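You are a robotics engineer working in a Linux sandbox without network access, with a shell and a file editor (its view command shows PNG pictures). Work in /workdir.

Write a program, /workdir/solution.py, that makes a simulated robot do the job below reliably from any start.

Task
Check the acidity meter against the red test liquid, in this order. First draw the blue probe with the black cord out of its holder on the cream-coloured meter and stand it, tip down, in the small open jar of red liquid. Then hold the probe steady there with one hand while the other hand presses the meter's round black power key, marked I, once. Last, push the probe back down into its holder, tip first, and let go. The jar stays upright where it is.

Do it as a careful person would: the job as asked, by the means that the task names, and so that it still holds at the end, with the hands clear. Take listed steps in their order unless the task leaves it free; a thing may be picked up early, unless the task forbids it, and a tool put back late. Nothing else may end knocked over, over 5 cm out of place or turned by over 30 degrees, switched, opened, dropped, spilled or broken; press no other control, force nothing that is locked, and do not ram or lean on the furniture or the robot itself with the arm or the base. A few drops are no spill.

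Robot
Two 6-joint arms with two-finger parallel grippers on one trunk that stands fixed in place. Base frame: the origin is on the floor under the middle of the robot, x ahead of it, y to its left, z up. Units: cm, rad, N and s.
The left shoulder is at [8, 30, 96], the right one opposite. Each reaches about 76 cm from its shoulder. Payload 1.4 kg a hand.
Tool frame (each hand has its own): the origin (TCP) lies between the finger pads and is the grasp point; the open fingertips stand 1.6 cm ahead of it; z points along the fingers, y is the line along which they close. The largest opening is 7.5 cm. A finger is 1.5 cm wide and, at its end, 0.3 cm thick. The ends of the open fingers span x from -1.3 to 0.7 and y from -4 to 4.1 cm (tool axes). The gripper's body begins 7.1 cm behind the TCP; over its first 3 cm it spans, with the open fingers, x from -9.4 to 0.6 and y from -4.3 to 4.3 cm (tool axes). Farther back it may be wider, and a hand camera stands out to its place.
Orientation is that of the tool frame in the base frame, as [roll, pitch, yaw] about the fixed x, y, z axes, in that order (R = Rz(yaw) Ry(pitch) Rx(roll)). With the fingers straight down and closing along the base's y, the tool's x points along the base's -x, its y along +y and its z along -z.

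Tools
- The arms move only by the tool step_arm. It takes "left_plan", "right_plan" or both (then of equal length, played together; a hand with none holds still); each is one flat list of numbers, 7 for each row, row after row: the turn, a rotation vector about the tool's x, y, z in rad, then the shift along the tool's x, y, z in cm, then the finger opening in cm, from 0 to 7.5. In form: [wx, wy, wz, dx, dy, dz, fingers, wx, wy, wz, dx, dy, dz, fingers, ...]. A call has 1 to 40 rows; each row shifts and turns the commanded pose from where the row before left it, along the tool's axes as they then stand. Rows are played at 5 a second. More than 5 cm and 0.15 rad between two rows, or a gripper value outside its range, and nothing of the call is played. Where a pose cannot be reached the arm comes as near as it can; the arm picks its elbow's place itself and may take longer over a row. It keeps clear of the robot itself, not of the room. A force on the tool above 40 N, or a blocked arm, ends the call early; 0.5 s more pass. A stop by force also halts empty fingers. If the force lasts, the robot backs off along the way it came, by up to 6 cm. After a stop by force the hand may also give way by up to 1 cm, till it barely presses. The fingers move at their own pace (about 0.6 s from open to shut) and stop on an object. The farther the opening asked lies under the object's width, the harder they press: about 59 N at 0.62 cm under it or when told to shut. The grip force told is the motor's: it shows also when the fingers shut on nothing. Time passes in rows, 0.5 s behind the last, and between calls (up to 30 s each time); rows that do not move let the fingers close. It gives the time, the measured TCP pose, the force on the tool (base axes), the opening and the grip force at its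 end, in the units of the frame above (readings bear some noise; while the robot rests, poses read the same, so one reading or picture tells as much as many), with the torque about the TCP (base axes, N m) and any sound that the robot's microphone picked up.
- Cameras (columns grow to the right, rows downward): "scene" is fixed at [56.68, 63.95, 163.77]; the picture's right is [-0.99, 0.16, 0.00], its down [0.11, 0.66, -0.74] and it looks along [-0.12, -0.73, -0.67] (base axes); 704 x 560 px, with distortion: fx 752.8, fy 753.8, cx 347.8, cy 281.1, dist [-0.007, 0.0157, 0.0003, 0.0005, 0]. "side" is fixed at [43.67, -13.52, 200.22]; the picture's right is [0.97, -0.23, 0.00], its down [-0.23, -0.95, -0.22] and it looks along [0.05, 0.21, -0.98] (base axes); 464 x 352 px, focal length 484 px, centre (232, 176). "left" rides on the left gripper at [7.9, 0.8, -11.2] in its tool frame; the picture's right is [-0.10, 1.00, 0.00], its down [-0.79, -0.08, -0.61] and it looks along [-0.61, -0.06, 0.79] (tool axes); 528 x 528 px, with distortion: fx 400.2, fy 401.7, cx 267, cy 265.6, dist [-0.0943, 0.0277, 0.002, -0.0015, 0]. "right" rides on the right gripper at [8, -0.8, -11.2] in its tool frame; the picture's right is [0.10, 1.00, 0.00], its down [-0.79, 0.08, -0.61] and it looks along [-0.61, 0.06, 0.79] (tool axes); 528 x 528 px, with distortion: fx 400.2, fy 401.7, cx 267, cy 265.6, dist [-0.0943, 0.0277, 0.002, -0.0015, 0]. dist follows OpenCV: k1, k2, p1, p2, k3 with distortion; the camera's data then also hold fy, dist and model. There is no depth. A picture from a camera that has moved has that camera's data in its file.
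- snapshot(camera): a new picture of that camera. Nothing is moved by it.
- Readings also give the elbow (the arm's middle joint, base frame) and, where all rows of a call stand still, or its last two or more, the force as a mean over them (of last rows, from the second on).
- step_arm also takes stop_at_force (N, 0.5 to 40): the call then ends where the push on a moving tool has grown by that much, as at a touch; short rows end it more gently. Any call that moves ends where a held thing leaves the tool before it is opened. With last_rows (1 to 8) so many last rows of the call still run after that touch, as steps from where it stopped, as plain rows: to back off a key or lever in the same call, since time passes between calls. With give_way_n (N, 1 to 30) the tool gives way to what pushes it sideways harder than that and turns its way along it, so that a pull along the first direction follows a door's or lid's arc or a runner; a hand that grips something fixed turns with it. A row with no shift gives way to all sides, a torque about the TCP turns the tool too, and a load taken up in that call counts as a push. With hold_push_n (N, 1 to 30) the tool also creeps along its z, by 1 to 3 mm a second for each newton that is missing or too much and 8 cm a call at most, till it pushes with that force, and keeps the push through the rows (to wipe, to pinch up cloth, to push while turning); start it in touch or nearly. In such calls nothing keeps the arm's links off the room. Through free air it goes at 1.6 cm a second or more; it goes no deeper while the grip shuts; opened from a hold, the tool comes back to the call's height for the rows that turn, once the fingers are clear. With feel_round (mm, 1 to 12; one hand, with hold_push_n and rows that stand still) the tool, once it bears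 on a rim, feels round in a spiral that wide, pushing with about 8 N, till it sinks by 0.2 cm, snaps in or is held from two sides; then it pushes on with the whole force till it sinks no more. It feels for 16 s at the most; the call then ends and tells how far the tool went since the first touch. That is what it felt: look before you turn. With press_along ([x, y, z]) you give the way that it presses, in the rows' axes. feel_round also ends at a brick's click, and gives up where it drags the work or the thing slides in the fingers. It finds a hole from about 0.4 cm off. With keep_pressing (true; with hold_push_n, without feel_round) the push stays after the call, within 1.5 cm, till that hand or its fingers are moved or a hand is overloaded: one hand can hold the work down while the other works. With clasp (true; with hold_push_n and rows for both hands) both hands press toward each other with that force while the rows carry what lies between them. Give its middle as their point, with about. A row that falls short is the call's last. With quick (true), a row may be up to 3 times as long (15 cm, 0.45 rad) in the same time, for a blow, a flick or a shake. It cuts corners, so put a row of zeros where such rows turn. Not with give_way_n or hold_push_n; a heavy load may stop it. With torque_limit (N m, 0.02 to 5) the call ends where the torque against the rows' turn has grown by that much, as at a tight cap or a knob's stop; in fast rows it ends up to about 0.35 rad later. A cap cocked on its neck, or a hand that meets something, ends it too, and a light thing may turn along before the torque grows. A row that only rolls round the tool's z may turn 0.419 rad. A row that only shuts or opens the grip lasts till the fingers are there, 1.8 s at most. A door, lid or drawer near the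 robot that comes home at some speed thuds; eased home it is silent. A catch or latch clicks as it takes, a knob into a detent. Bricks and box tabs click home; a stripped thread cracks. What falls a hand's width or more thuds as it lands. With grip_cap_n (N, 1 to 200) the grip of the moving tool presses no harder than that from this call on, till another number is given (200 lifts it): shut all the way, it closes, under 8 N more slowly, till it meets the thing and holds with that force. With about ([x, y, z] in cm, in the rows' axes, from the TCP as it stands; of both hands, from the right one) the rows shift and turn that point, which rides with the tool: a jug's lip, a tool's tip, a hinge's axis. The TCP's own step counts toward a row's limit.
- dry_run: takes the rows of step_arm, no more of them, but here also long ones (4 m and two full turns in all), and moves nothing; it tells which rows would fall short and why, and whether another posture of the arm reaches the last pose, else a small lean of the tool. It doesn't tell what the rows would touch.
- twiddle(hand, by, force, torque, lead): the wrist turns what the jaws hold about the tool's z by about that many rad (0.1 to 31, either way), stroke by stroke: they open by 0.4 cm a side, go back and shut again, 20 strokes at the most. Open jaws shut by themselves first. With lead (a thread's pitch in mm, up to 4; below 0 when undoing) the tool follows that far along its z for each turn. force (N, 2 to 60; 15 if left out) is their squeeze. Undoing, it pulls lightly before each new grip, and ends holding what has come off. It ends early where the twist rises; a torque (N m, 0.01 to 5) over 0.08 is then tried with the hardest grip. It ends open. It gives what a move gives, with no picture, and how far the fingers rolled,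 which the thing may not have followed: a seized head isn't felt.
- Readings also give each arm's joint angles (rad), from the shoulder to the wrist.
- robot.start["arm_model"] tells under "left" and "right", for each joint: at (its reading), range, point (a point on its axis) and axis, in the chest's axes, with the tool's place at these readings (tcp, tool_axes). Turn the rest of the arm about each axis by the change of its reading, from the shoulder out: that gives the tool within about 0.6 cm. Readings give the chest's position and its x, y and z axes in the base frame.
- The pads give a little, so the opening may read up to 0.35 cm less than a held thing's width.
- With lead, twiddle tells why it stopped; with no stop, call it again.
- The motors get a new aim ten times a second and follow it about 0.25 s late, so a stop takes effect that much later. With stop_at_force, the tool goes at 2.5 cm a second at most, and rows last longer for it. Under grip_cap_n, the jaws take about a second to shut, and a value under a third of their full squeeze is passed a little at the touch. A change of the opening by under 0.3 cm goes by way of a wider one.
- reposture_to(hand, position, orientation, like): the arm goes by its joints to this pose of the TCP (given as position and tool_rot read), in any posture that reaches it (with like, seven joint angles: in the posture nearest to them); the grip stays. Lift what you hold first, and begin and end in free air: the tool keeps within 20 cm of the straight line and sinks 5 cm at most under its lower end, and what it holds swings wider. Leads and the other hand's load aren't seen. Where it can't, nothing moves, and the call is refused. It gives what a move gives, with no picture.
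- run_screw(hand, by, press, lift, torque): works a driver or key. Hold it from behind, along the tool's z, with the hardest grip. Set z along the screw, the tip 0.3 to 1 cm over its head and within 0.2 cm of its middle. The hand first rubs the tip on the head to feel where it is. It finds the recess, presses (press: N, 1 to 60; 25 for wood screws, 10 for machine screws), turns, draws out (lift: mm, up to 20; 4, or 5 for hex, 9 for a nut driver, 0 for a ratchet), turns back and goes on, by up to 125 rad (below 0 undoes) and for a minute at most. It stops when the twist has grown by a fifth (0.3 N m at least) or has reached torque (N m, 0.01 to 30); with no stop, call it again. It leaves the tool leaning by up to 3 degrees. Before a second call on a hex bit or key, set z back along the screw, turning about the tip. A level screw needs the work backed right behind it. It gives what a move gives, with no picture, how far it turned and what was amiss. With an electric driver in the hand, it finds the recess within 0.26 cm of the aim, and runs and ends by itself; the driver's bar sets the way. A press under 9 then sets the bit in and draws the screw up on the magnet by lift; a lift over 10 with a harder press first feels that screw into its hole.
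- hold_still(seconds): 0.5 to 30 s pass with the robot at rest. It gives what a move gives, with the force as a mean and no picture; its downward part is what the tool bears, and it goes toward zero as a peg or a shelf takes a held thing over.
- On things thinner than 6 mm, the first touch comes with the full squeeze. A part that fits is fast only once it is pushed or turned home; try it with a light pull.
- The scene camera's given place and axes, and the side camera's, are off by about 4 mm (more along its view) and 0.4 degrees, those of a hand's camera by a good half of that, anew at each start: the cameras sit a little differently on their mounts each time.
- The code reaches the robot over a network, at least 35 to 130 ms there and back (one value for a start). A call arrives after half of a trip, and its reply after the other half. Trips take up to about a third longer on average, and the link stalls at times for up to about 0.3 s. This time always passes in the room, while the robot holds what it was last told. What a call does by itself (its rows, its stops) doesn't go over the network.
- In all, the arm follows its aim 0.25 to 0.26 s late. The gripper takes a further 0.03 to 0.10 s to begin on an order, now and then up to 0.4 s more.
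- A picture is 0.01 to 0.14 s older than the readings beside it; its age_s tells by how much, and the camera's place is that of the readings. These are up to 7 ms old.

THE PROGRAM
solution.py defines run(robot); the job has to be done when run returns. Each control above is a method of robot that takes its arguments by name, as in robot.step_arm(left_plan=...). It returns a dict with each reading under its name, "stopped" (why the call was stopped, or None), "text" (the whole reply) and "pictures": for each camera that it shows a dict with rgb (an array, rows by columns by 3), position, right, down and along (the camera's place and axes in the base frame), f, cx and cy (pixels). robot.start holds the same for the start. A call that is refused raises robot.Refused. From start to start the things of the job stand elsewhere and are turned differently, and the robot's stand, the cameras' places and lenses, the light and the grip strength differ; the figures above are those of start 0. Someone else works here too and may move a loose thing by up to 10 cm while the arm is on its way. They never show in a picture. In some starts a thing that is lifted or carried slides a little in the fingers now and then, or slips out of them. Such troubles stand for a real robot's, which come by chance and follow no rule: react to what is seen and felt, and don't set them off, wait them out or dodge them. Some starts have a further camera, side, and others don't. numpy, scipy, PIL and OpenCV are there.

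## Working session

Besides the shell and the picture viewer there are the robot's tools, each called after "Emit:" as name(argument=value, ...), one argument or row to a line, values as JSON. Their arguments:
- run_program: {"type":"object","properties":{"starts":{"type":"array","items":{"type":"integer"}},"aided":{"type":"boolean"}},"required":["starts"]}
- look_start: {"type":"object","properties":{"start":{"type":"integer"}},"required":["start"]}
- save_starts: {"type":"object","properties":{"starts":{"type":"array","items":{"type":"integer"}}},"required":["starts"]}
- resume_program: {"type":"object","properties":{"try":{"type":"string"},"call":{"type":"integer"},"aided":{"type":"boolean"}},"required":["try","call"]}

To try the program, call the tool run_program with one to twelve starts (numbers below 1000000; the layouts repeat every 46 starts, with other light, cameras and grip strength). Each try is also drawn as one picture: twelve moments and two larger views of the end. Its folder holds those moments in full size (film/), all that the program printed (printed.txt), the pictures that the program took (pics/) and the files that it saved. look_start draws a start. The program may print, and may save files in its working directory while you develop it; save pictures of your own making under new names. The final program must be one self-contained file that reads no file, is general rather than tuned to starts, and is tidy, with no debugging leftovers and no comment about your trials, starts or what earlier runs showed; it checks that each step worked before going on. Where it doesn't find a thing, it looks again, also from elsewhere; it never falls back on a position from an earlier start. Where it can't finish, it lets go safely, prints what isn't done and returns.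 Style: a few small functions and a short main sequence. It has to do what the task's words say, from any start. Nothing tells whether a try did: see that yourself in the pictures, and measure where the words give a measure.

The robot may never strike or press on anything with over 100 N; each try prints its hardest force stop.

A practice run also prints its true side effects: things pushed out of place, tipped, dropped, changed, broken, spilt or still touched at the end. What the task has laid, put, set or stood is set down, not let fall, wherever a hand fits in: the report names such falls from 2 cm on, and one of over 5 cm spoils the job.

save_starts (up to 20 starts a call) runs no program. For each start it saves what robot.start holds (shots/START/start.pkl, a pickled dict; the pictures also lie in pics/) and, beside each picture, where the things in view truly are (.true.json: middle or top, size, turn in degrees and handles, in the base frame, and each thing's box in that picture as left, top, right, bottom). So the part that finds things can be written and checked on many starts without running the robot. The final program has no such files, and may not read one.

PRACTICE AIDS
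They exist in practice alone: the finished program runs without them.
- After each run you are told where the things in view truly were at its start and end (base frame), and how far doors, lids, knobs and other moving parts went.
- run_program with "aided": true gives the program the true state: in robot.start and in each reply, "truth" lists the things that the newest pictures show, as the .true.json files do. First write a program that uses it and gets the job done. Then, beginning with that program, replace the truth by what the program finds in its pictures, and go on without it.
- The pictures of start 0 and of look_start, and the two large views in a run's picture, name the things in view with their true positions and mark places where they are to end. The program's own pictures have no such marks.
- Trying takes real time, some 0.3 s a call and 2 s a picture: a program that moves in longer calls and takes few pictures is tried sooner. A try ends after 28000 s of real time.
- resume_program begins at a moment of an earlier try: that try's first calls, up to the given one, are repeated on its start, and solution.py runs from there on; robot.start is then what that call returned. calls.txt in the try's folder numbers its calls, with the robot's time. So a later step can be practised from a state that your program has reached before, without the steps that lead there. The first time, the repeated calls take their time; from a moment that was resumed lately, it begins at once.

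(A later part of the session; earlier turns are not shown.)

```bash
cd /workdir && ls && wc -l src/*.py && cat src/e_job.py
```

```text
__pycache__
ba.py
bak
base.py
cal.pkl
cal.py
cal2.py
cal3.py
calcv.py
calfit.py
calfit2.py
calfit3.py
calfit4.py
calset.pkl
calset.py
ed.py
exp.py
exp_elbow.py
exp_key.py
exp_key2.py
exp_key3.py
exp_key4_tail.py
exp_key5_tail.py
exp_key6_tail.py
exp_key7_tail.py
fitset.py
fitshow.py
jarerr.py
jl.npy
kin.py
lg.sh
m.png
m2.png
make.py
meas.py
mock
mock.py
mont.py
o.png
o0
o0.txt
o1
o1.txt
o2.png
pics
pv.py
pz.py
runs
shape.py
shots
sm.sh
sol_dbg.py
solution.py
src
start0
t1.py
t10.py
t11.py
t12.py
t13.py
t14.py
t15.py
t16.py
t2.py
t20.py
t21.py
t22.py
t23.py
t24.py
t25.py
t26.py
t27.py
t28.py
t29.py
t3.py
t30.py
t31.py
t32.py
t4.py
t5.py
t6.py
t7.py
t8.py
t9.py
tab.py
tips.py
util.py
vis.py
   81 src/a_head.py
  210 src/b_vision.py
  180 src/c_arm.py
  187 src/d_cell.py
  423 src/e_job.py
   92 src/z_debug.py
 1173 total
# ---------------------------------------------------------------- planning

DEPTHS = np.array([-1.3, 0.3, 1.8, 3.5, 5.0, 6.3])  # of the tip under the holder's rim, on its way in
HOME = HOLDER_RIM - HOLDER_FLOOR
# Where the tip is aimed at the holder's mouth, try by try: a little short, as it swings outward on its way down.
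AIMS = [(-0.22, 0), (-0.45, 0), (-0.25, 0.25), (-0.25, -0.25), (-0.22, 0), (0, 0)]
TIPS = np.array([(0.75, 1.25, 1.7), (0.75, -1.25, 1.7)])  # corners of the finger that presses and the one that rests
ANY_GRIP = (0.15, 0, 0.3)  # a grip's style: its pitch, its depth, and by how much the pitch may differ


def grip(spin, pitch, depth):
    """The tool's pose on the probe's cap, in the probe's frame; depth: the cap's place along the fingers."""
    height, back = (frame(np.multiply.outer(length, Z)) for length in (GRIP + 0.4 * depth, -depth))
    return about(Z, spin) @ height @ pitched(pitch) @ back


def backed(rise, lengths):
    """Shifts of the tool backward and, by the angles `rise`, upward."""
    way = np.outer(np.cos(rise), Z) + np.outer(abs(np.sin(rise)), X)
    return frame(-way[:, None] * np.array(lengths)[:, None])


def holder_path(cell, arm, spin, lean):
    """Probe poses down the holder. It leans towards the arm, as far as the holder's play allows."""
    inside = np.maximum(DEPTHS, 0) / 2
    tilt = np.minimum(abs(lean[:, None]), 0.22 / (inside + 0.01))
    return (frame(cell.meter[:3, 3] + np.outer(HOLDER_RIM - inside, Z)) @ about(Z, arm.heading(cell.meter[:3, 3]))
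            @ about(Y, -tilt) @ about(Z, spin[:, None]) @ frame(np.outer(inside - DEPTHS, Z)))


def choose_carrier(cell):
    """The hand that takes the probe out and back, and its grip. The left is best: the key is on the right."""
    options = []
    for arm in (cell.left, cell.right):
        def poses(x):
            hold = grip(0, 0.2 + x[:, 2], x[:, 3])[:, None]
            path, upright = (holder_path(cell, arm, x[:, 0], lean) @ hold for lean in (x[:, 1], 0 * x[:, 1]))
            home = frame((DEPTHS[-1] - HOME) * Z) @ upright[:, -1:]
            return np.concatenate([path, home @ backed(x[:, 4], (0, 3.5, 7))], 1)
        with suppress(Trouble):
            _, x, cost = cell.choose(arm, poses, [0.6, 0.2, 0.45, 1.1, 1.2], lambda x: 30 * x[:, 3] ** 2)
            options.append((cost + 10 * (arm is cell.right) - 60 * (arm is cell.carrier), arm, (0.2 + x[2], x[3], 0)))
    if not options:
        raise Trouble('the holder is out of reach')
    return min(options, key=lambda option: option[0])[1:]


def way_into_holder(cell, arm, spin=0.0, freedom=0.6):
    """Tool poses that bring the held probe from over the holder nearly down to its floor."""
    def poses(x):
        path = holder_path(cell, arm, spin + x[:, 0], x[:, 1]) @ np.linalg.inv(arm.held)
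        return np.concatenate([path, path[:, -1:] @ backed(x[:, 2], (3.5, 7))], 1)

    def wish(x):  # a stretched arm is unsteady, so it is to have reach to spare while the tip seeks the mouth
        return 20 * np.maximum(0, 1.5 - arm.joints(poses(x)[:, 0])[1]) ** 2
    return cell.choose(arm, poses, [freedom, 0.25, 1.2], wish)[0][:-2]


def way_into_jar(cell, arm):
    """Tool poses that bring the held probe from over the jar down to its floor."""
    def poses(x):
        stand = (frame(cell.jar[:3, 3] + 3.5 * Z) @ about(Z, arm.heading(cell.jar[:3, 3]) + x[:, 0])
                 @ about(Y, x[:, 1]) @ frame(-3.5 * Z) @ np.linalg.inv(arm.held))
        return frame(np.outer((JAR_RIM + 1.3, 5, JAR_FLOOR + 0.5), Z)) @ stand[:, None]
    return cell.choose(arm, poses, [1.0, 0.18])[0]


def way_to_probe(cell, arm, style):
    """Tool poses from before the standing probe to its cap, and the probe's pose in the hand there."""
    axis, (pitch, depth, freedom) = cell.probe[:3, 2], style
    probe = frame(cell.probe[:3, 3]) @ turn(unit(np.cross(Z, axis)) * np.arccos(axis[2].clip(-1, 1)))

    def poses(x):
        on = probe @ grip(arm.heading(probe[:3, 3]) + x[:, 0], pitch + x[:, 1], depth)
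        return on[:, None] @ backed(x[:, 2], (6, 3, 0))
    way, x, _ = cell.choose(arm, poses, [1.0, freedom, 1.2])
    return way, np.linalg.inv(grip(0, pitch + x[1], depth))


def on_key(cell, arm):
    """The tool's pose with one fingertip on the case and the other raised a little over the power key."""
    face = cell.meter @ FACE

    def poses(x):
        hand = about(Z, arm.heading(face[:3, 3]) + x[:, 0]) @ pitched(0.46 + x[:, 1])
        nx, ny, _ = (face[:3, 2] @ hand[:, :3, :3]).T
        spot = frame(apply(face, np.outer(x[:, 2], X) - 0.15 * Z))
        flat = spot @ hand @ about(Z, np.arctan(ny / nx)) @ frame(-TIPS[0])
        rolled = flat @ frame(TIPS[1]) @ about(Z, 0.16 / np.hypot(nx, ny)) @ frame(-TIPS[1])
        return frame(0.7 * Z) @ rolled[:, None]

    def wish(x):  # the key's middle, and a hand steep enough to keep its camera off the bench
        return 150 * x[:, 2] ** 2 + 1e4 * np.minimum(x[:, 1], 0) ** 2
    return frame(-0.7 * Z) @ cell.choose(arm, poses, [0.6, 0.3, 0.4], wish)[0][0]


# ---------------------------------------------------------------- where the probe is

def in_holder(cell, probe, deeper=-0.5):
    """Whether the probe passes through the holder's mouth, its tip deeper than so far under the rim."""
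    tip, axis = probe[:3, 3] - apply(cell.meter, HOLDER_RIM * Z), probe[:3, 2]
    return axis[2] > 0.8 and -tip[2] > deeper and np.hypot(*(tip - axis * min(tip[2], 0) / axis[2])[:2]) < 1.1


def is_home(cell):
    return in_holder(cell, cell.probe, HOME - 0.4)


def in_jar(cell, probe, deeper=-1.0):
    tip = probe[:3, 3] - apply(cell.jar, JAR_RIM * Z)
    return probe[2, 2] > 0.8 and -tip[2] > deeper and np.hypot(*tip[:2]) < 2.3


def sights(cell, place):
    """Points for a camera to keep in view while the probe is at this place."""
    mast = np.array([(x, -x, z) for z in (0, 5, 10, 15) for x in (1, -1)]) + np.r_[place[:2], BENCH]
    if np.hypot(*(place - cell.meter[:3, 3])[:2]) > 3:
        return mast
    return np.vstack([apply(cell.meter, CASE), mast * (1, 1, 8 / 15) + (8 + 7 / 15 * BENCH) * Z])


def see_held(cell, arm, free=True):
    """The pose of the held probe. This tells how it lies in the hand or, unless it hangs free, how far it has slid."""
    pose, shown = see_probe(cell.look(arm, cell.other(arm)), arm.probe(), [1.2, 0.8, 2.5, 0.15, 0.35, 0], GRIP)
    if not shown:
        raise Trouble('the probe is not to be seen in the hand')
    arm.held = np.linalg.inv(arm.tool()) @ pose if free else arm.held @ frame(offset(arm.probe(), pose)[2] * Z)
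    return pose


def find_probe(cell, views):
    """Note the pose of the probe while no hand holds it."""
    fits = [see_probe(views, cell.meter @ frame(HOLDER_FLOOR * Z), [0.8, 0.8, 0.5, 0.1, 0.1, 0], 3.5),
            see_probe(views, cell.jar @ frame(JAR_FLOOR * Z), [1.2, 1.2, 0.4, 0.45, 0.45, 0], 3.5)]
    pose, shown = max(fits, key=lambda fit: fit[1])
    if not shown:
        raise Trouble('the probe is not to be seen')
    cell.probe = pose


# ---------------------------------------------------------------- handling the probe

def approach(cell, arm, style):
    """Bring the open fingers round the standing probe's cap; gives the probe's pose in the hand."""
    for _ in range(4):
        start = way_to_probe(cell, arm, style)[0][0]
        cell.go(arm, start)
        views = cell.look(arm, cell.other(arm))
        views[0].doubt = 0.03
        find_probe(cell, views)
        way, held = way_to_probe(cell, arm, style)
        if np.linalg.norm(way[0, :3, 3] - start[:3, 3]) < 2:
            break
    arm.follow(arm.joints(way[1:])[0], 1.2)
    arm.level(0 * Z, way[-1, 2, 3])
    return held


def take(cell, arm, style):
    """Grasp the standing probe while the other hand watches. A narrow grip is on the cap's edge and is made anew."""
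    helper = cell.other(arm)
    cell.watch(helper, sights(cell, cell.probe[:3, 3]), 0.35 * arm.side)
    find_probe(cell, cell.look(helper))
    arm.fingers(AJAR)
    for deeper, least in ((0, 1.37), (0.5, 1.37), (0.5, 1.0)):
        held = approach(cell, arm, np.subtract(style, (0, deeper, 0)))
        arm.fingers(0)
        arm.held, cell.probe = held, None
        if least < arm.gap < 1.8:
            return
        let_go(cell, arm)
    raise Trouble('the fingers miss the probe')


def let_go(cell, arm):
    """Open the fingers, draw them back and see how the probe has come to rest."""
    cell.probe, arm.held = arm.probe(), None
    arm.fingers(AJAR)
    way = cell.choose(arm, lambda x: arm.tool() @ backed(x[:, 0], (3.5, 7)), [1.2])[0]
    arm.follow(arm.joints(way)[0], 1.2)
    with suppress(Trouble):
        find_probe(cell, cell.look(arm, cell.other(arm)))


def slide(cell, arm, stages):
    """Move the held probe along the holder, through these of its DEPTHS, without turning it."""
    probe = arm.probe()
    spin = np.arctan2(probe[1, 0], probe[0, 0]) - arm.heading(cell.meter[:3, 3])
    arm.follow(arm.joints(way_into_holder(cell, arm, spin, 0)[stages])[0], 0.9)


def lift_out(cell, arm):
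    """Draw the held probe up out of the holder or the jar, till its tip is seen to be clear."""
    probe, rim = arm.probe(), BENCH + HOLDER_RIM
    if in_holder(cell, probe):
        slide(cell, arm, np.flatnonzero(DEPTHS < max(0, rim - probe[2, 3] - 1.5))[::-1])
    else:
        arm.glide(frame((rim + 1.3 - probe[2, 3]) * Z) @ arm.tool())
    for _ in range(4):
        arm.level(arm.held[:3, 3], rim + 2.4, 0.6)
        if see_held(cell, arm)[2, 3] > rim + 1.2:
            return
    raise Trouble('the probe does not come clear')


def carry(cell, arm, way, place, aside=0.0):
    """Carry the probe over the place that a way leads into, and set the other hand to watch it there."""
    if arm.probe()[2, 3] < BENCH + HOLDER_RIM + 0.5:
        lift_out(cell, arm)
    cell.rest(cell.other(arm))
    cell.travel(arm, arm.above(way(cell, arm)[0], 2.5))
    cell.watch(cell.other(arm), sights(cell, place), aside)


def line_up(cell, arm, way, mouth, within):
    """Bring the probe's tip right over a mouth(), in the pose that the way into it begins with."""
    for _ in range(9):
        probe = see_held(cell, arm)
        tip, start = probe[:3, 3] - mouth(), way(cell, arm)[0]
        off, tilt = np.hypot(*tip[:2]), np.linalg.norm(probe[:3, 2] - (start @ arm.held)[:3, 2])
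        if off < within and tilt < 0.08 and 0.2 < tip[2] < 2.2:
            return arm.centre(arm.held[:3, 3], mouth(), within / 1.7)
        if off > 2.5:
            carry(cell, arm, way, mouth())
            continue
        if off > 1.0 or tilt > 0.08:
            arm.glide(frame(1.2 * Z) @ start)
        arm.level(arm.held[:3, 3], mouth()[2] + 1.2, 0.5)
        arm.centre(arm.held[:3, 3], mouth(), within / 2.5)
    if off > 2 * within:
        raise Trouble('the probe does not come into line')


def settle_in_jar(cell, arm, way):
    arm.follow(arm.joints(way)[0], 0.9)
    arm.level(arm.held[:3, 3], BENCH + JAR_FLOOR - 0.2, 0.2, falling=True)
    if not in_jar(cell, see_held(cell, arm, False), JAR_RIM - 1.6):
        raise Trouble('the probe does not stand in the jar')


def stand_in_jar(cell, arm):
    """Carry the probe over the jar and lower it to the jar's floor."""
    for aside in (0, -0.5, 0.5):
        carry(cell, arm, way_into_jar, cell.jar[:3, 3], aside)
        line_up(cell, arm, way_into_jar, lambda: apply(cell.jar, JAR_RIM * Z), 0.7)
        if cell.jar_seen:
            return settle_in_jar(cell, arm, way_into_jar(cell, arm))
    raise Trouble('the jar is not to be seen')


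def hold_in_jar(cell, arm, style):
    """Take the probe that stands in the jar, and set it upright in the jar's middle."""
    take(cell, arm, style)
    down = way_into_jar(cell, arm)[-1]
    arm.glide(frame(0.8 * Z) @ down, 0.7)
    settle_in_jar(cell, arm, down[None])


def enter_holder(cell, arm, aim):
    """Lower the probe's tip into the holder's mouth; tells whether it went in, and else lifts it again."""
    def mouth():
        place = cell.meter[:3, 3]
        return place + apply(about(Z, arm.heading(place)), (*aim, HOLDER_RIM))
    line_up(cell, arm, way_into_holder, mouth, 0.2)
    if not cell.meter_seen:
        cell.watch(cell.other(arm), sights(cell, mouth()), RANDOM.uniform(-0.5, 0.5))
        return False
    arm.level(arm.held[:3, 3], mouth()[2] - 1.7)
    if in_holder(cell, see_held(cell, arm, False), 0.8):
        return True
    arm.level(arm.held[:3, 3], mouth()[2] + 1.2)
    return False


def stand_in_holder(cell, arm):
    """Carry the probe to its holder and push it down in."""
    carry(cell, arm, way_into_holder, cell.meter[:3, 3])
    if not any(enter_holder(cell, arm, aim) for aim in AIMS):
        raise Trouble('the probe does not go into its holder')
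    slide(cell, arm, DEPTHS > 2)
    for short in (0.4, 0.7, 0.9):
        arm.level(arm.held[:3, 3], BENCH + HOLDER_FLOOR - 0.05, 0.15, falling=True)
        if in_holder(cell, see_held(cell, arm, False), HOME - short):
            return
    raise Trouble('the probe does not go home')


def fetch(cell):
    """Take the probe with the hand that suits the holder best, and draw it out of the holder or the jar."""
    cell.carrier, cell.style = choose_carrier(cell)
    (hold_in_jar if in_jar(cell, cell.probe) else take)(cell, cell.carrier, cell.style)
    lift_out(cell, cell.carrier)


# ---------------------------------------------------------------- the key

def hover(cell, arm):
    """Bring the hand over the power key, where its camera sees the display; tells whether that is on."""
    for _ in range(4):
        key = apply(cell.meter, FACE[:3, 3])
        cell.travel(arm, arm.above(on_key(cell, arm), 6))
        view = cell.look(arm)[0]
        if cell.meter_seen and np.linalg.norm(apply(cell.meter, FACE[:3, 3]) - key) < 0.4:
            return strokes(view, cell.meter) > 3
    raise Trouble('the power key is not to be seen')


def press(cell, arm):
    """Rest one finger on the case to steady the hand, and roll the other onto the key till the display answers."""
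    def tips(tool):  # the height of the pressing finger, and where the resting one is
        return apply(np.linalg.inv(cell.meter @ FACE) @ tool, TIPS).reshape(-1, 6)[:, [2, 4, 5]]

    def roll(down, rows=1):
        return 'click' in arm.steer([3, 4, 5], tips, [-down, 0, 0], rows)
    pose = on_key(cell, arm)
    rest = apply(pose, TIPS[1])
    arm.follow([arm.above(pose, 1.2)], 1.2)
    arm.centre(TIPS[1], rest)
    arm.lower(apply(arm.tool(), TIPS[1])[2] - rest[2] + 1.8)
    since_click = int(roll(tips(arm.tool())[0] @ (1, 0, -1) - 0.22, 4))
    shown = strokes(cell.glance(arm), cell.meter)
    for _ in range(25):
        since_click += roll(0.015) or since_click > 0
        before, shown = shown, strokes(cell.glance(arm), cell.meter)
        if since_click > 2 or since_click and abs(shown - before) > 1.2:
            break
    roll(-0.35)
    arm.lower(-5)


def press_key(cell, arm):
    """Press the power key once, and leave the meter time for its reading."""
    arm.fingers(2.2)
    for _ in range(4):
        on = hover(cell, arm)
        cell.was_on = on if cell.was_on is None else cell.was_on
        if on != cell.was_on:
            return cell.robot.hold_still(seconds=6)
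        press(cell, arm)
    raise Trouble('the power key does not answer')


# ---------------------------------------------------------------- the job

def survey(cell):
    """Find the meter, the jar and the probe, and calibrate both arms on the meter."""
    cell.meter = cell.seek(find_meter)
    cell.probe = cell.meter @ frame(HOLDER_FLOOR * Z)
    cell.jar = cell.seek(lambda views: find_jar(views, cell.meter @ frame(-22 * X), 32))
    cell.withdraw()
    for arm in (cell.left, cell.right):
        for aside in (-0.3, 0.3):
            cell.watch(arm, apply(cell.meter, np.vstack([CASE, DISPLAY])), aside)
            cell.look(arm)
        cell.rest(arm)
        if not arm.sightings:
            raise Trouble(f'the {arm.name} camera does not find the meter')


def measure(cell):
    """Stand the probe in the red liquid, and hold it there with the left hand while the right presses the key."""
    if not in_jar(cell, cell.probe):
        fetch(cell)
        stand_in_jar(cell, cell.carrier)
        if cell.carrier is cell.right or not COLLAR < np.linalg.inv(cell.left.held)[2, 3] < GRIP + 0.8:
            let_go(cell, cell.carrier)
    if cell.left.held is None:
        hold_in_jar(cell, cell.left, cell.style if cell.carrier is cell.left else ANY_GRIP)
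    press_key(cell, cell.right)


def put_back(cell):
    """Push the probe back into its holder."""
    if cell.left.held is not None:
        cell.watch(cell.right, sights(cell, cell.jar[:3, 3]))
        (lift_out if cell.carrier is cell.left else let_go)(cell, cell.left)
    if cell.probe is not None and not is_home(cell):
        fetch(cell)
    if cell.probe is None:
        stand_in_holder(cell, cell.carrier)
        let_go(cell, cell.carrier)
    clear_hands(cell)
    if not is_home(cell):
        raise Trouble('the probe has not stayed in its holder')


def clear_hands(cell):
    """Let go of the probe where it stands safely, draw both arms back and see where the probe is."""
    for arm in (cell.left, cell.right):
        if arm.held is not None:
            arm.fingers(0)
            for stand in (stand_in_jar, stand_in_holder):
                if arm.gap > 0.7 and not (in_jar(cell, arm.probe(), 0) or in_holder(cell, arm.probe(), 0.5)):
                    with suppress(Trouble):
                        stand(cell, arm)
            if arm.gap > 0.7 and arm.probe()[2, 3] > BENCH + 1.4:
                arm.level(arm.held[:3, 3], BENCH + JAR_FLOOR)
            let_go(cell, arm)
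    for arm in (cell.carrier or cell.left, cell.left, cell.right):
        cell.rest(arm)
    if cell.jar is not None:
        cell.seek(lambda views: find_probe(cell, views))


def attempt(cell, step, what):
    """Try a step up to three times, with cleared hands after each failure; tells whether it worked."""
    for _ in range(3):
        try:
            step(cell)
            return True
        except Exception as trouble:
            why = trouble
        with suppress(Exception):
            clear_hands(cell)
    print(f'Not done: {what} ({why}).')
    return False


def run(robot):
    cell = Cell(robot)
    if attempt(cell, survey, 'the whole job'):
        attempt(cell, measure, 'the reading in the red liquid')
        attempt(cell, put_back, 'putting the probe back')
```

```bash
cd /workdir && cat src/c_arm.py src/d_cell.py
```

```text
# ---------------------------------------------------------------- one arm

LOWEST = np.array([-2.5, -1.53, 0.44, -1.53, -1.53, -2.05])  # the elbow stays bent, lest it snap through
HIGHEST = np.array([2.5, 2.05, 3.05, 1.53, 1.53, 2.05])
FRICTION = np.radians([0.15, 0.55, 0.45, 0.4, 0.22, 0.15])  # by this the joints trail their command
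UPPER, FORE, CRANK = 26.4, np.hypot(6, 24.5), np.arctan2(6, 24.5)
WIDE, AJAR = 7.5, 4.5

# Balls (x, y, z, radius) that stand for a finger, the hand's body and the forearm.
FINGER_BALLS = np.array([(0.2, 0.2, 1, 0.8), (-0.7, 0.3, -0.7, 1.5), (-1.6, 0.5, -3, 2.3),
                         (-1.8, 0.3, -5.8, 2.6), (-6.5, 0.3, -5.8, 2.9)])
HAND_BALLS = np.array([(x, y, -7.5, 2.8) for x in (-2, -7) for y in (-2, 2)]
                      + [(-4.4, 0, z, 3.4) for z in (-11.5, -15, -18)] + [(-10.5, 0, -16.6, 4)]
                      + [(x, 0, -11.8, 1.3) for x in (1, 3.2, 5.3)])
FOREARM_BALLS = np.array([(0, 0, 0, 5), (-6, 0, 6, 4), (-6, 0, 12, 3.5), (-6, 0, 18, 3.5), (-6, 0, 24.5, 4.5)])
PROBE_BALLS = np.array([(0, 0, z, 0.6) for z in (0.6, 3, 6, 9)] + [(0, 0, z, 1.3) for z in (11.5, 14, 17)])


def pitched(pitch):
    """A hand that points along x and down by pitch, its camera below it."""
    return about(Y, np.pi / 2 + pitch)


def place_balls(pose, balls):
    centres = apply(pose, balls[:, :3])
    return np.concatenate([centres, np.broadcast_to(balls[:, 3:], centres.shape[:-1] + (1,))], -1)


class Arm:
    """Kinematics, calibration and motion of one arm. Joint angles are as the motors read them."""

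    def __init__(self, robot, name, side):
        self.robot, self.name, self.side = robot, name, side
        self.base = np.array([6, 30 * side, 96.0])
        self.bias, self.sightings = np.zeros(9), []  # errors of the six joints and of the base
        self.mount_share = 0.6  # of the fingers' edges, in the picture that the camera's mount was fitted by
        self.opening, self.held = WIDE, None  # held: the probe's pose in the tool frame
        self.read(robot.start)
        self.sent, self.aim = self.reading, self.q
        self.mount = self.given_mount = np.linalg.inv(self.reading) @ View(robot.start['pictures'][name], 0).pose
        self.home = self.joints(frame((24, 40 * side, 115)) @ about(Z, 0.3 * side) @ pitched(1.0))[0]

    def read(self, reply):
        axes = Rotation.from_euler('xyz', reply[self.name + '_tool_rot']).as_matrix()
        self.gap = reply[self.name + '_opening']
        self.note(frame(reply[self.name + '_position'], axes))

    def note(self, reading):
        self.reading = reading
        self.q, self.exact = (self.joints(reading, np.zeros(9), elbow)[0] for elbow in (LOWEST[2], 0))

    def links(self, q=None, bias=None):
        """Poses of the forearm and the tool."""
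        bias = self.bias if bias is None else bias
        a = np.moveaxis((self.exact if q is None else q) + bias[:6], -1, 0)
        forearm = (frame(self.base + bias[6:]) @ about(Z, a[0]) @ frame(2 * X) @ about(Y, a[1])
                   @ frame(UPPER * Z) @ about(Y, a[2]))
        return forearm, (forearm @ frame((-6, 0, 24.5)) @ about(Y, a[3]) @ frame(7.4 * Z)
                         @ about(X, a[4]) @ about(Z, a[5]) @ frame((4.4, 0, 16.63)))

    def tool(self, q=None, bias=None):
        return self.links(q, bias)[1]

    def joints(self, tool, bias=None, elbow=LOWEST[2]):
        """Joint angles for tool poses, and the reach to spare in cm (negative where out of reach)."""
        bias = self.bias if bias is None else bias
        x, y, z = np.moveaxis(apply(tool, (-4.4, 0, -16.63)) - self.base - bias[6:], -1, 0)
        swing = np.arctan2(y, x)
        m = about(Z, -swing) @ tool
        slope = (np.arctan2(m[..., 0, 2], m[..., 2, 2]) + 1.5) % (2 * np.pi) - 1.5
        r, z = np.hypot(x, y) - 2 - 7.4 * np.sin(slope), z - 7.4 * np.cos(slope)
        bend = np.arccos(np.clip((r * r + z * z - UPPER ** 2 - FORE ** 2) / (2 * UPPER * FORE), -1, 1))
        bend = np.maximum(bend, elbow + bias[2] - CRANK)
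        lift = np.arctan2(r, z) - np.arctan2(FORE * np.sin(bend), UPPER + FORE * np.cos(bend))
        q = np.stack([swing, lift, bend + CRANK, slope - lift - bend - CRANK, -np.arcsin(m[..., 1, 2].clip(-1, 1)),
                      np.arctan2(m[..., 1, 0], m[..., 1, 1])], -1) - bias[:6]
        free = np.minimum(np.delete(q - LOWEST, 2, -1).min(-1), (HIGHEST - q).min(-1))
        return q, np.minimum(UPPER + FORE - 0.1 - np.hypot(r, z), 15 * free)

    def heading(self, place):
        return np.arctan2(*(place - self.base)[1::-1])

    def above(self, tool, by):
        """Joint angles for a tool pose that is raised by the shoulder alone, which needs no further reach."""
        return self.joints(tool)[0] - np.eye(6)[1] * by / np.linalg.norm(tool[:3, 3] - self.base)

    def probe(self):
        return self.tool() @ self.held

    def balls(self, q=None, laden=False):
        forearm, tool = self.links(q)
        finger = FINGER_BALLS + (0, self.opening / 2 if self.held is None else 0.75, 0, 0)
        hand = [finger, finger * (1, -1, 1, 1), HAND_BALLS]
        if laden and self.held is not None:
            hand.append(place_balls(self.held, PROBE_BALLS[:4]))
        hand.append([(8.75, 0.8 * self.side, -12.25, 1.55)])  # the camera
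        return np.concatenate([place_balls(forearm, FOREARM_BALLS), place_balls(tool, np.vstack(hand))], -2)

    def calibrate(self, camera, marks):
        """Refit the arm's errors, given where its camera truly is now, as judged by these marks."""
        self.sightings.append((self.exact, apply(np.linalg.inv(camera), marks), marks))
        q, seen, marks = map(np.array, zip(*self.sightings))
        weights = np.r_[np.full(len(q) - 1, 1.5), 5.0][:, None, None]

        def misses(bias):
            errors = weights * (apply(self.tool(q, bias) @ self.mount, seen) - marks)
            return np.r_[errors.ravel(), bias[:6] / 0.04, bias[6:] / (0.8, 0.8, 0.4)]
        self.bias = least_squares(misses, self.bias).x

    def send(self, aims, rest=2, **options):
        """Command joint angles row by row; gives the reply's text."""
        rows = []
        for aim in np.clip(np.reshape(aims, (-1, 6)), LOWEST - 0.02, HIGHEST):
            whole = offset(self.sent, self.tool(aim, np.zeros(9)))
            parts = int(max(np.linalg.norm(whole[:3]) / 4.8, np.linalg.norm(whole[3:]) / 0.14)) + 1
            for pose in self.tool(np.linspace(self.aim, aim, parts + 1)[1:], np.zeros(9)):
                step, self.sent = offset(self.sent, pose), pose
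                rows.append(np.r_[step[3:], step[:3], self.opening])
            self.aim = aim
        rows += [np.r_[np.zeros(6), self.opening]] * rest
        for k in range(0, len(rows), 40):
            reply = self.robot.step_arm(**{self.name + '_plan': np.ravel(rows[k:k + 40]).tolist()}, **options)
            self.read(reply)
            if reply['stopped'] or 'out of reach' in reply['text']:
                self.sent, self.aim = self.reading, self.q
                raise Trouble(f"the {self.name} arm was stopped: {reply['stopped'] or 'out of reach'}")
        return reply['text']

    def follow(self, path, pace):
        """Go smoothly through joint angles at about pace cm a row, commanding ahead by the friction."""
        path = np.vstack([self.q, path])
        moved = np.linalg.norm(np.diff(self.tool(path)[:, :3, 3], axis=0), axis=1)
        way = np.r_[0, np.cumsum(np.maximum(moved, 35 * np.linalg.norm(np.diff(path, axis=0), axis=1)) + 1e-6)]
        times = (1 - np.cos(np.linspace(0, np.pi, int(1.6 * way[-1] / pace) + 3))) / 2 * way[-1]
        path = np.column_stack([np.interp(times, way, joint) for joint in path.T])
        lag, aims = np.clip(self.aim - self.q, -FRICTION, FRICTION), []
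        for q, step in zip(path[1:], np.diff(path, axis=0)):
            lag = lag + (np.sign(step) * FRICTION - lag) * np.minimum(1, 2 * abs(step) / FRICTION)
            aims.append(q + lag)
        self.send(aims)

    def glide(self, goal, pace=1.2):
        """Go straight to a tool pose."""
        here = self.tool()
        self.follow(self.joints(here @ nudge(np.outer(np.linspace(0, 1, 9)[1:], offset(here, goal))))[0], pace)

    def steer(self, joints, measure, change, rows=1):
        """Shift the command of some joints, so that a measure of the tool's pose changes by so much."""
        values, step = measure(self.tool(self.q + TWITCHES)), np.zeros(6)
        step[joints] = np.linalg.solve((values[1:] - values[0])[joints].T / TWITCHES.max(), change)
        return self.send(self.aim + np.outer(np.arange(1, rows + 1) / rows, step))

    def centre(self, point, goal, within=0.1):
        """Bring a point that hangs below the wrist over a goal. The wrist does it, as it sticks least."""
        for _ in range(10):
            miss = (goal - apply(self.tool(), point))[:2]
            if np.hypot(*miss) > within:
                self.steer([3, 4], lambda tool: apply(tool, point)[:, :2], 0.7 * miss, int(np.hypot(*miss) / 0.5) + 2)

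    def lower(self, by):
        """Command the tool down by the shoulder alone: near the bench that leaves its place as it is."""
        self.steer([1], lambda tool: tool[:, 2:3, 3], [-by], int(abs(by) / 0.4) + 2)

    def level(self, point, height, within=0.35, falling=False):
        """Bring a point of the tool to a height, or as far down as it will go. A command goes unanswered
        while friction takes it up, unless the tool was falling already; beyond that the tool is borne."""
        miss, unanswered, still = apply(self.tool(), point)[2] - height, 1.6 * falling, not falling
        for _ in range(16):
            if abs(miss) < within or unanswered > 2.9:
                return
            step = np.sign(miss) * max(abs(np.clip(0.7 * miss, -3, 0.7)), 0.5 if still else 0.2)
            self.lower(step)
            fell = miss + height - apply(self.tool(), point)[2]
            unanswered = 0 if step < 0 else 1.6 if fell > 0.6 * step else unanswered + step - fell
            miss, still = miss - fell, abs(fell) < 0.1

    def fingers(self, opening):
        self.opening = opening
        self.send([], rest=6, grip_cap_n=35)

# ---------------------------------------------------------------- the work cell

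# Boxes (least and greatest corner, in the meter's frame) that the arms keep out of: the bench, the meter
# and its holder, and room for what stands to the right, to the left and behind.
KEEP_OUT = np.array([[(-41, -150, -50), (90, 150, 0)], [(-1, -1, 0), (1, 1, HOLDER_RIM)],
                     [(-7, -13, 0), (7, -2, 3.3)], [(-2.5, -13, 0), (7, -2, 5.2)], [(1.5, -13, 0), (7, -2, 7)],
                     [(-11, -90, 0), (90, -18.5, 11)], [(-10, -90, 0), (90, -25, 20)],
                     [(-22, -90, 0), (90, -38, 30)], [(-35, -90, 0), (90, -50, 36)],
                     [(-11, 9, 0), (90, 90, 6)], [(-27, 38, 0), (90, 90, 10)], [(9, -90, 0), (90, 90, 25)]])


class Cell:
    """What is known of the bench, and moves of the arms that keep clear of it."""

    def __init__(self, robot):
        self.robot, self.left, self.right = robot, Arm(robot, 'left', 1), Arm(robot, 'right', -1)
        self.meter = self.jar = self.probe = None  # probe: its pose while no hand holds it
        self.carrier = self.style = None  # the hand that reaches the holder, and its grip on the probe
        self.meter_seen = self.jar_seen = False  # in the latest pictures
        self.was_on = None
        self.fixed = {name: None for name in ('scene', 'side') if name in robot.start['pictures']}

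    def other(self, arm):
        return self.right if arm is self.left else self.left

    def clearance(self, arm, q, travelling):
        """The gap round each ball of an arm. The probe counts only while the arm travels."""
        balls, near = arm.balls(q, travelling), [self.other(arm).balls(laden=True) + (0, 0, 0, 0.7)]
        if travelling and self.probe is not None:
            near.append(place_balls(self.probe, PROBE_BALLS))
        near, centres = np.vstack(near), balls[..., :3].reshape(-1, 3)
        local, gaps = apply(np.linalg.inv(self.meter), centres), (cdist(centres, near[:, :3]) - near[:, 3]).min(1)
        for low, high in KEEP_OUT:
            gaps = np.minimum(gaps, np.linalg.norm(local - local.clip(low, high), axis=1))
        if self.jar is not None:  # the jar tips easily and is given 1 cm more
            x, y, z = (centres - self.jar[:3, 3]).T
            gaps = np.minimum(gaps, np.hypot((np.hypot(x, y) - 2.3).clip(0), (z - JAR_RIM).clip(0)) - 1)
        return gaps.reshape(balls.shape[:-1]) - balls[..., 3]

    def choose(self, arm, poses, spread, wish=lambda x: 0, travelling=False):
        """The offsets x within +-spread whose tool poses(x) are best reached and clear, and their cost."""
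        def rate(x):
            q, spare = arm.joints(poses(x))
            gaps = self.clearance(arm, q, travelling)
            tight = (np.maximum(0, 3.5 + 1.5 * travelling - gaps) ** 2).sum(-1) + 8 * np.maximum(0, 1.5 - spare) ** 2
            barred = np.maximum(0, np.maximum(0.4 - gaps.min(-1), -0.2 * spare)).max(-1)
            return tight.max(-1) + 300 * barred + 2 * ((x / spread) ** 2).sum(-1) + wish(x), barred
        spread = np.array(spread) + 1e-6
        x = search(lambda x: rate(x)[0], spread, 400, 5)
        cost, barred = rate(x[None])
        if barred[0] > 0.2:
            raise Trouble(f'the {arm.name} arm has no room there')
        return poses(x[None])[0], x, cost[0]

    def travel(self, arm, goal):
        """Go to joint angles by a curve that keeps clear of everything."""
        t = np.linspace(0, 1, 21)[1:, None]
        bulges = np.hstack([t * (1 - t) ** 2, t ** 2 * (1 - t)]) * 6.75
        lowest = np.r_[LOWEST[:2], min(0.7, arm.q[2], goal[2]), LOWEST[3:]]

        def path(x):
            return np.clip(arm.q + t * (goal - arm.q) + bulges @ x.reshape(-1, 2, 6), lowest, HIGHEST)

        def cost(x):
            gaps = self.clearance(arm, path(x), True)
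            return (np.maximum(0, 4 - gaps) ** 3).sum((1, 2)) + 60 * (x ** 2).sum(1)
        x = np.zeros((1, 12))
        if cost(x)[0] > 5:
            x = search(cost, np.array([0.3, 0.5, 0.5, 0.5, 0.3, 0.2] * 2), 200, 5)[None]
        gaps = self.clearance(arm, np.vstack([arm.q, path(x)[0]]), True).min(-1)
        if gaps.min() < min(0.3, gaps[0] - 0.2, gaps[-1] - 0.2):
            raise Trouble(f'the {arm.name} arm finds no free way')
        arm.follow(path(x)[0], 4 if arm.held is None else 2.5)

    def go(self, arm, tool):
        self.travel(arm, arm.joints(tool)[0])

    def rest(self, arm):
        if abs(arm.q - arm.home).max() > 0.1:
            self.travel(arm, arm.home)

    def withdraw(self):
        """Take both hands from wherever they began to their places of rest."""
        for arm in (self.left, self.right):
            if abs(arm.q - arm.home).max() > 0.1:
                rise = max(0, BENCH + 12 - arm.reading[2, 3])
                arm.follow([arm.joints(frame((-0.3 * rise, 0, rise)) @ arm.reading)[0], arm.home], 4)

    def watch(self, arm, points, aside=0.0):
        """Bring a hand's camera to where it sees the points; `aside` asks for another direction."""
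        if arm.opening != WIDE:
            arm.fingers(WIDE)
        middle, far = points.mean(0), self.other(arm).balls()

        def poses(x):
            eye = (frame(middle) @ about(Z, arm.heading(middle) + x[:, 0]) @ about(Y, 0.45 + x[:, 1])
                   @ frame(np.outer(-28 - x[:, 2], X)))
            return (eye @ about(Z, x[:, 3]) @ pitched(0.35 + x[:, 4]) @ frame(-arm.mount[:3, 3]))[:, None]

        def unseen(x):
            tool = poses(x)[:, 0]
            into = np.linalg.inv(tool @ arm.mount)
            rays, own = apply(into, points), arm.balls(arm.joints(tool)[0])[:, :-4]
            balls = np.concatenate([own, np.broadcast_to(far, (len(x),) + far.shape)], 1)
            centres = apply(into, balls[..., :3])
            along = np.einsum('npi,nbi->npb', unit(rays), centres).clip(0, np.linalg.norm(rays, axis=2)[..., None])
            miss = np.linalg.norm(along[..., None] * unit(rays)[:, :, None] - centres[:, None], axis=3)
            hidden = (balls[:, None, :, 3] + 0.3 - miss).max(2).clip(0, 1)
            outside = ((abs(rays[..., :2]).max(2) / rays[..., 2].clip(1) - 0.56) * 8).clip(0, 3)
            return 40 * (hidden + outside).mean(1) + 15 * (x[:, 0] - aside) ** 2 * bool(aside)
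        self.go(arm, self.choose(arm, poses, [1.0, 0.4, 12, 0.4, 0.3], unseen, travelling=True)[0][0])

    def glance(self, arm):
        """A picture from a hand."""
        view = View(self.robot.snapshot(camera=arm.name)['pictures'][arm.name], 0.2)
        arm.note(view.pose @ np.linalg.inv(arm.given_mount))
        view.pose = arm.tool() @ arm.mount
        return view

    def correct(self, arm, view):
        """Calibrate an arm by its picture of the meter; tells whether that shows the meter."""
        if arm.opening == WIDE and arm.mount_share < 0.95:
            tool, (share,) = locate([view], FINGERS, arm.tool(), [0.8, 0.8, 0.8, 0, 0, 0])
            if share > arm.mount_share:
                arm.mount, arm.mount_share = np.linalg.inv(tool) @ view.pose, share
        share = register(view, self.meter, *((0.6, 0.025) if arm.sightings else (2.5, 0.11)))
        if share > SURE:
            arm.calibrate(view.pose, apply(self.meter, CASE))
        return share > 0.45

    def fixed_views(self):
        views = []
        for name, known in self.fixed.items():
            view = View(self.robot.snapshot(camera=name)['pictures'][name], 0.7)
            if known is not None:
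                view.pose, view.doubt = known, 0.07
            views.append(view)
        return views

    def follow_meter(self, views, reach):
        """Keep the meter's place up to date; tells whether it is seen within reach of the last one."""
        if not views:
            return False
        meter, shares = locate(views, METER, self.meter, [reach, reach, 0, 0, 0, reach / 20], -7 * Y, int(1500 * reach))
        if shares.max() > SURE:
            if self.probe is not None and np.hypot(*(self.probe - self.meter)[:2, 3]) < 1:
                self.probe = meter @ np.linalg.inv(self.meter) @ self.probe
            self.meter = meter
        return shares.max() > SURE

    def look(self, *arms):
        """New pictures from these hands and the fixed cameras. They keep the places of meter and jar up to date,
        and the meter serves to correct the cameras."""
        hands, fixed = [self.glance(arm) for arm in arms], self.fixed_views()
        sure = [view for view in fixed if view.doubt < 0.1]
        if self.meter is not None:
            for views, reach in ((sure, 0.5), (sure, 12), (hands, 12)):
                self.meter_seen = any([self.follow_meter(views, reach), *map(self.correct, arms, hands)])
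                if self.meter_seen:
                    break
            for name, view in zip(self.fixed, fixed):
                if self.fixed[name] is None and register(view, self.meter, 1.2, 0.016) > SURE:
                    self.fixed[name] = view.pose
        if self.jar is not None:
            self.jar_seen = False
            with suppress(Trouble):
                self.jar, self.jar_seen = find_jar(hands + fixed, self.jar, 12), True
        return hands + fixed

    def seek(self, find):
        """Find a thing with the fixed cameras or, failing that, with the hands' cameras from several places."""
        with suppress(Trouble):
            return find(self.look())
        self.withdraw()
        views = self.look()
        for swing, arm in product((0.8, 1.2), (self.right, self.left)):
            with suppress(Trouble):
                return find(views)
            known = arm.bias, arm.sightings[:]
            arm.follow([arm.home - np.eye(6)[0] * swing * arm.side], 4)
            views = self.look(arm)
            arm.bias, arm.sightings = known  # from so far off, a sighting holds for that place alone
            arm.follow([arm.home], 4)
        return find(views)
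```

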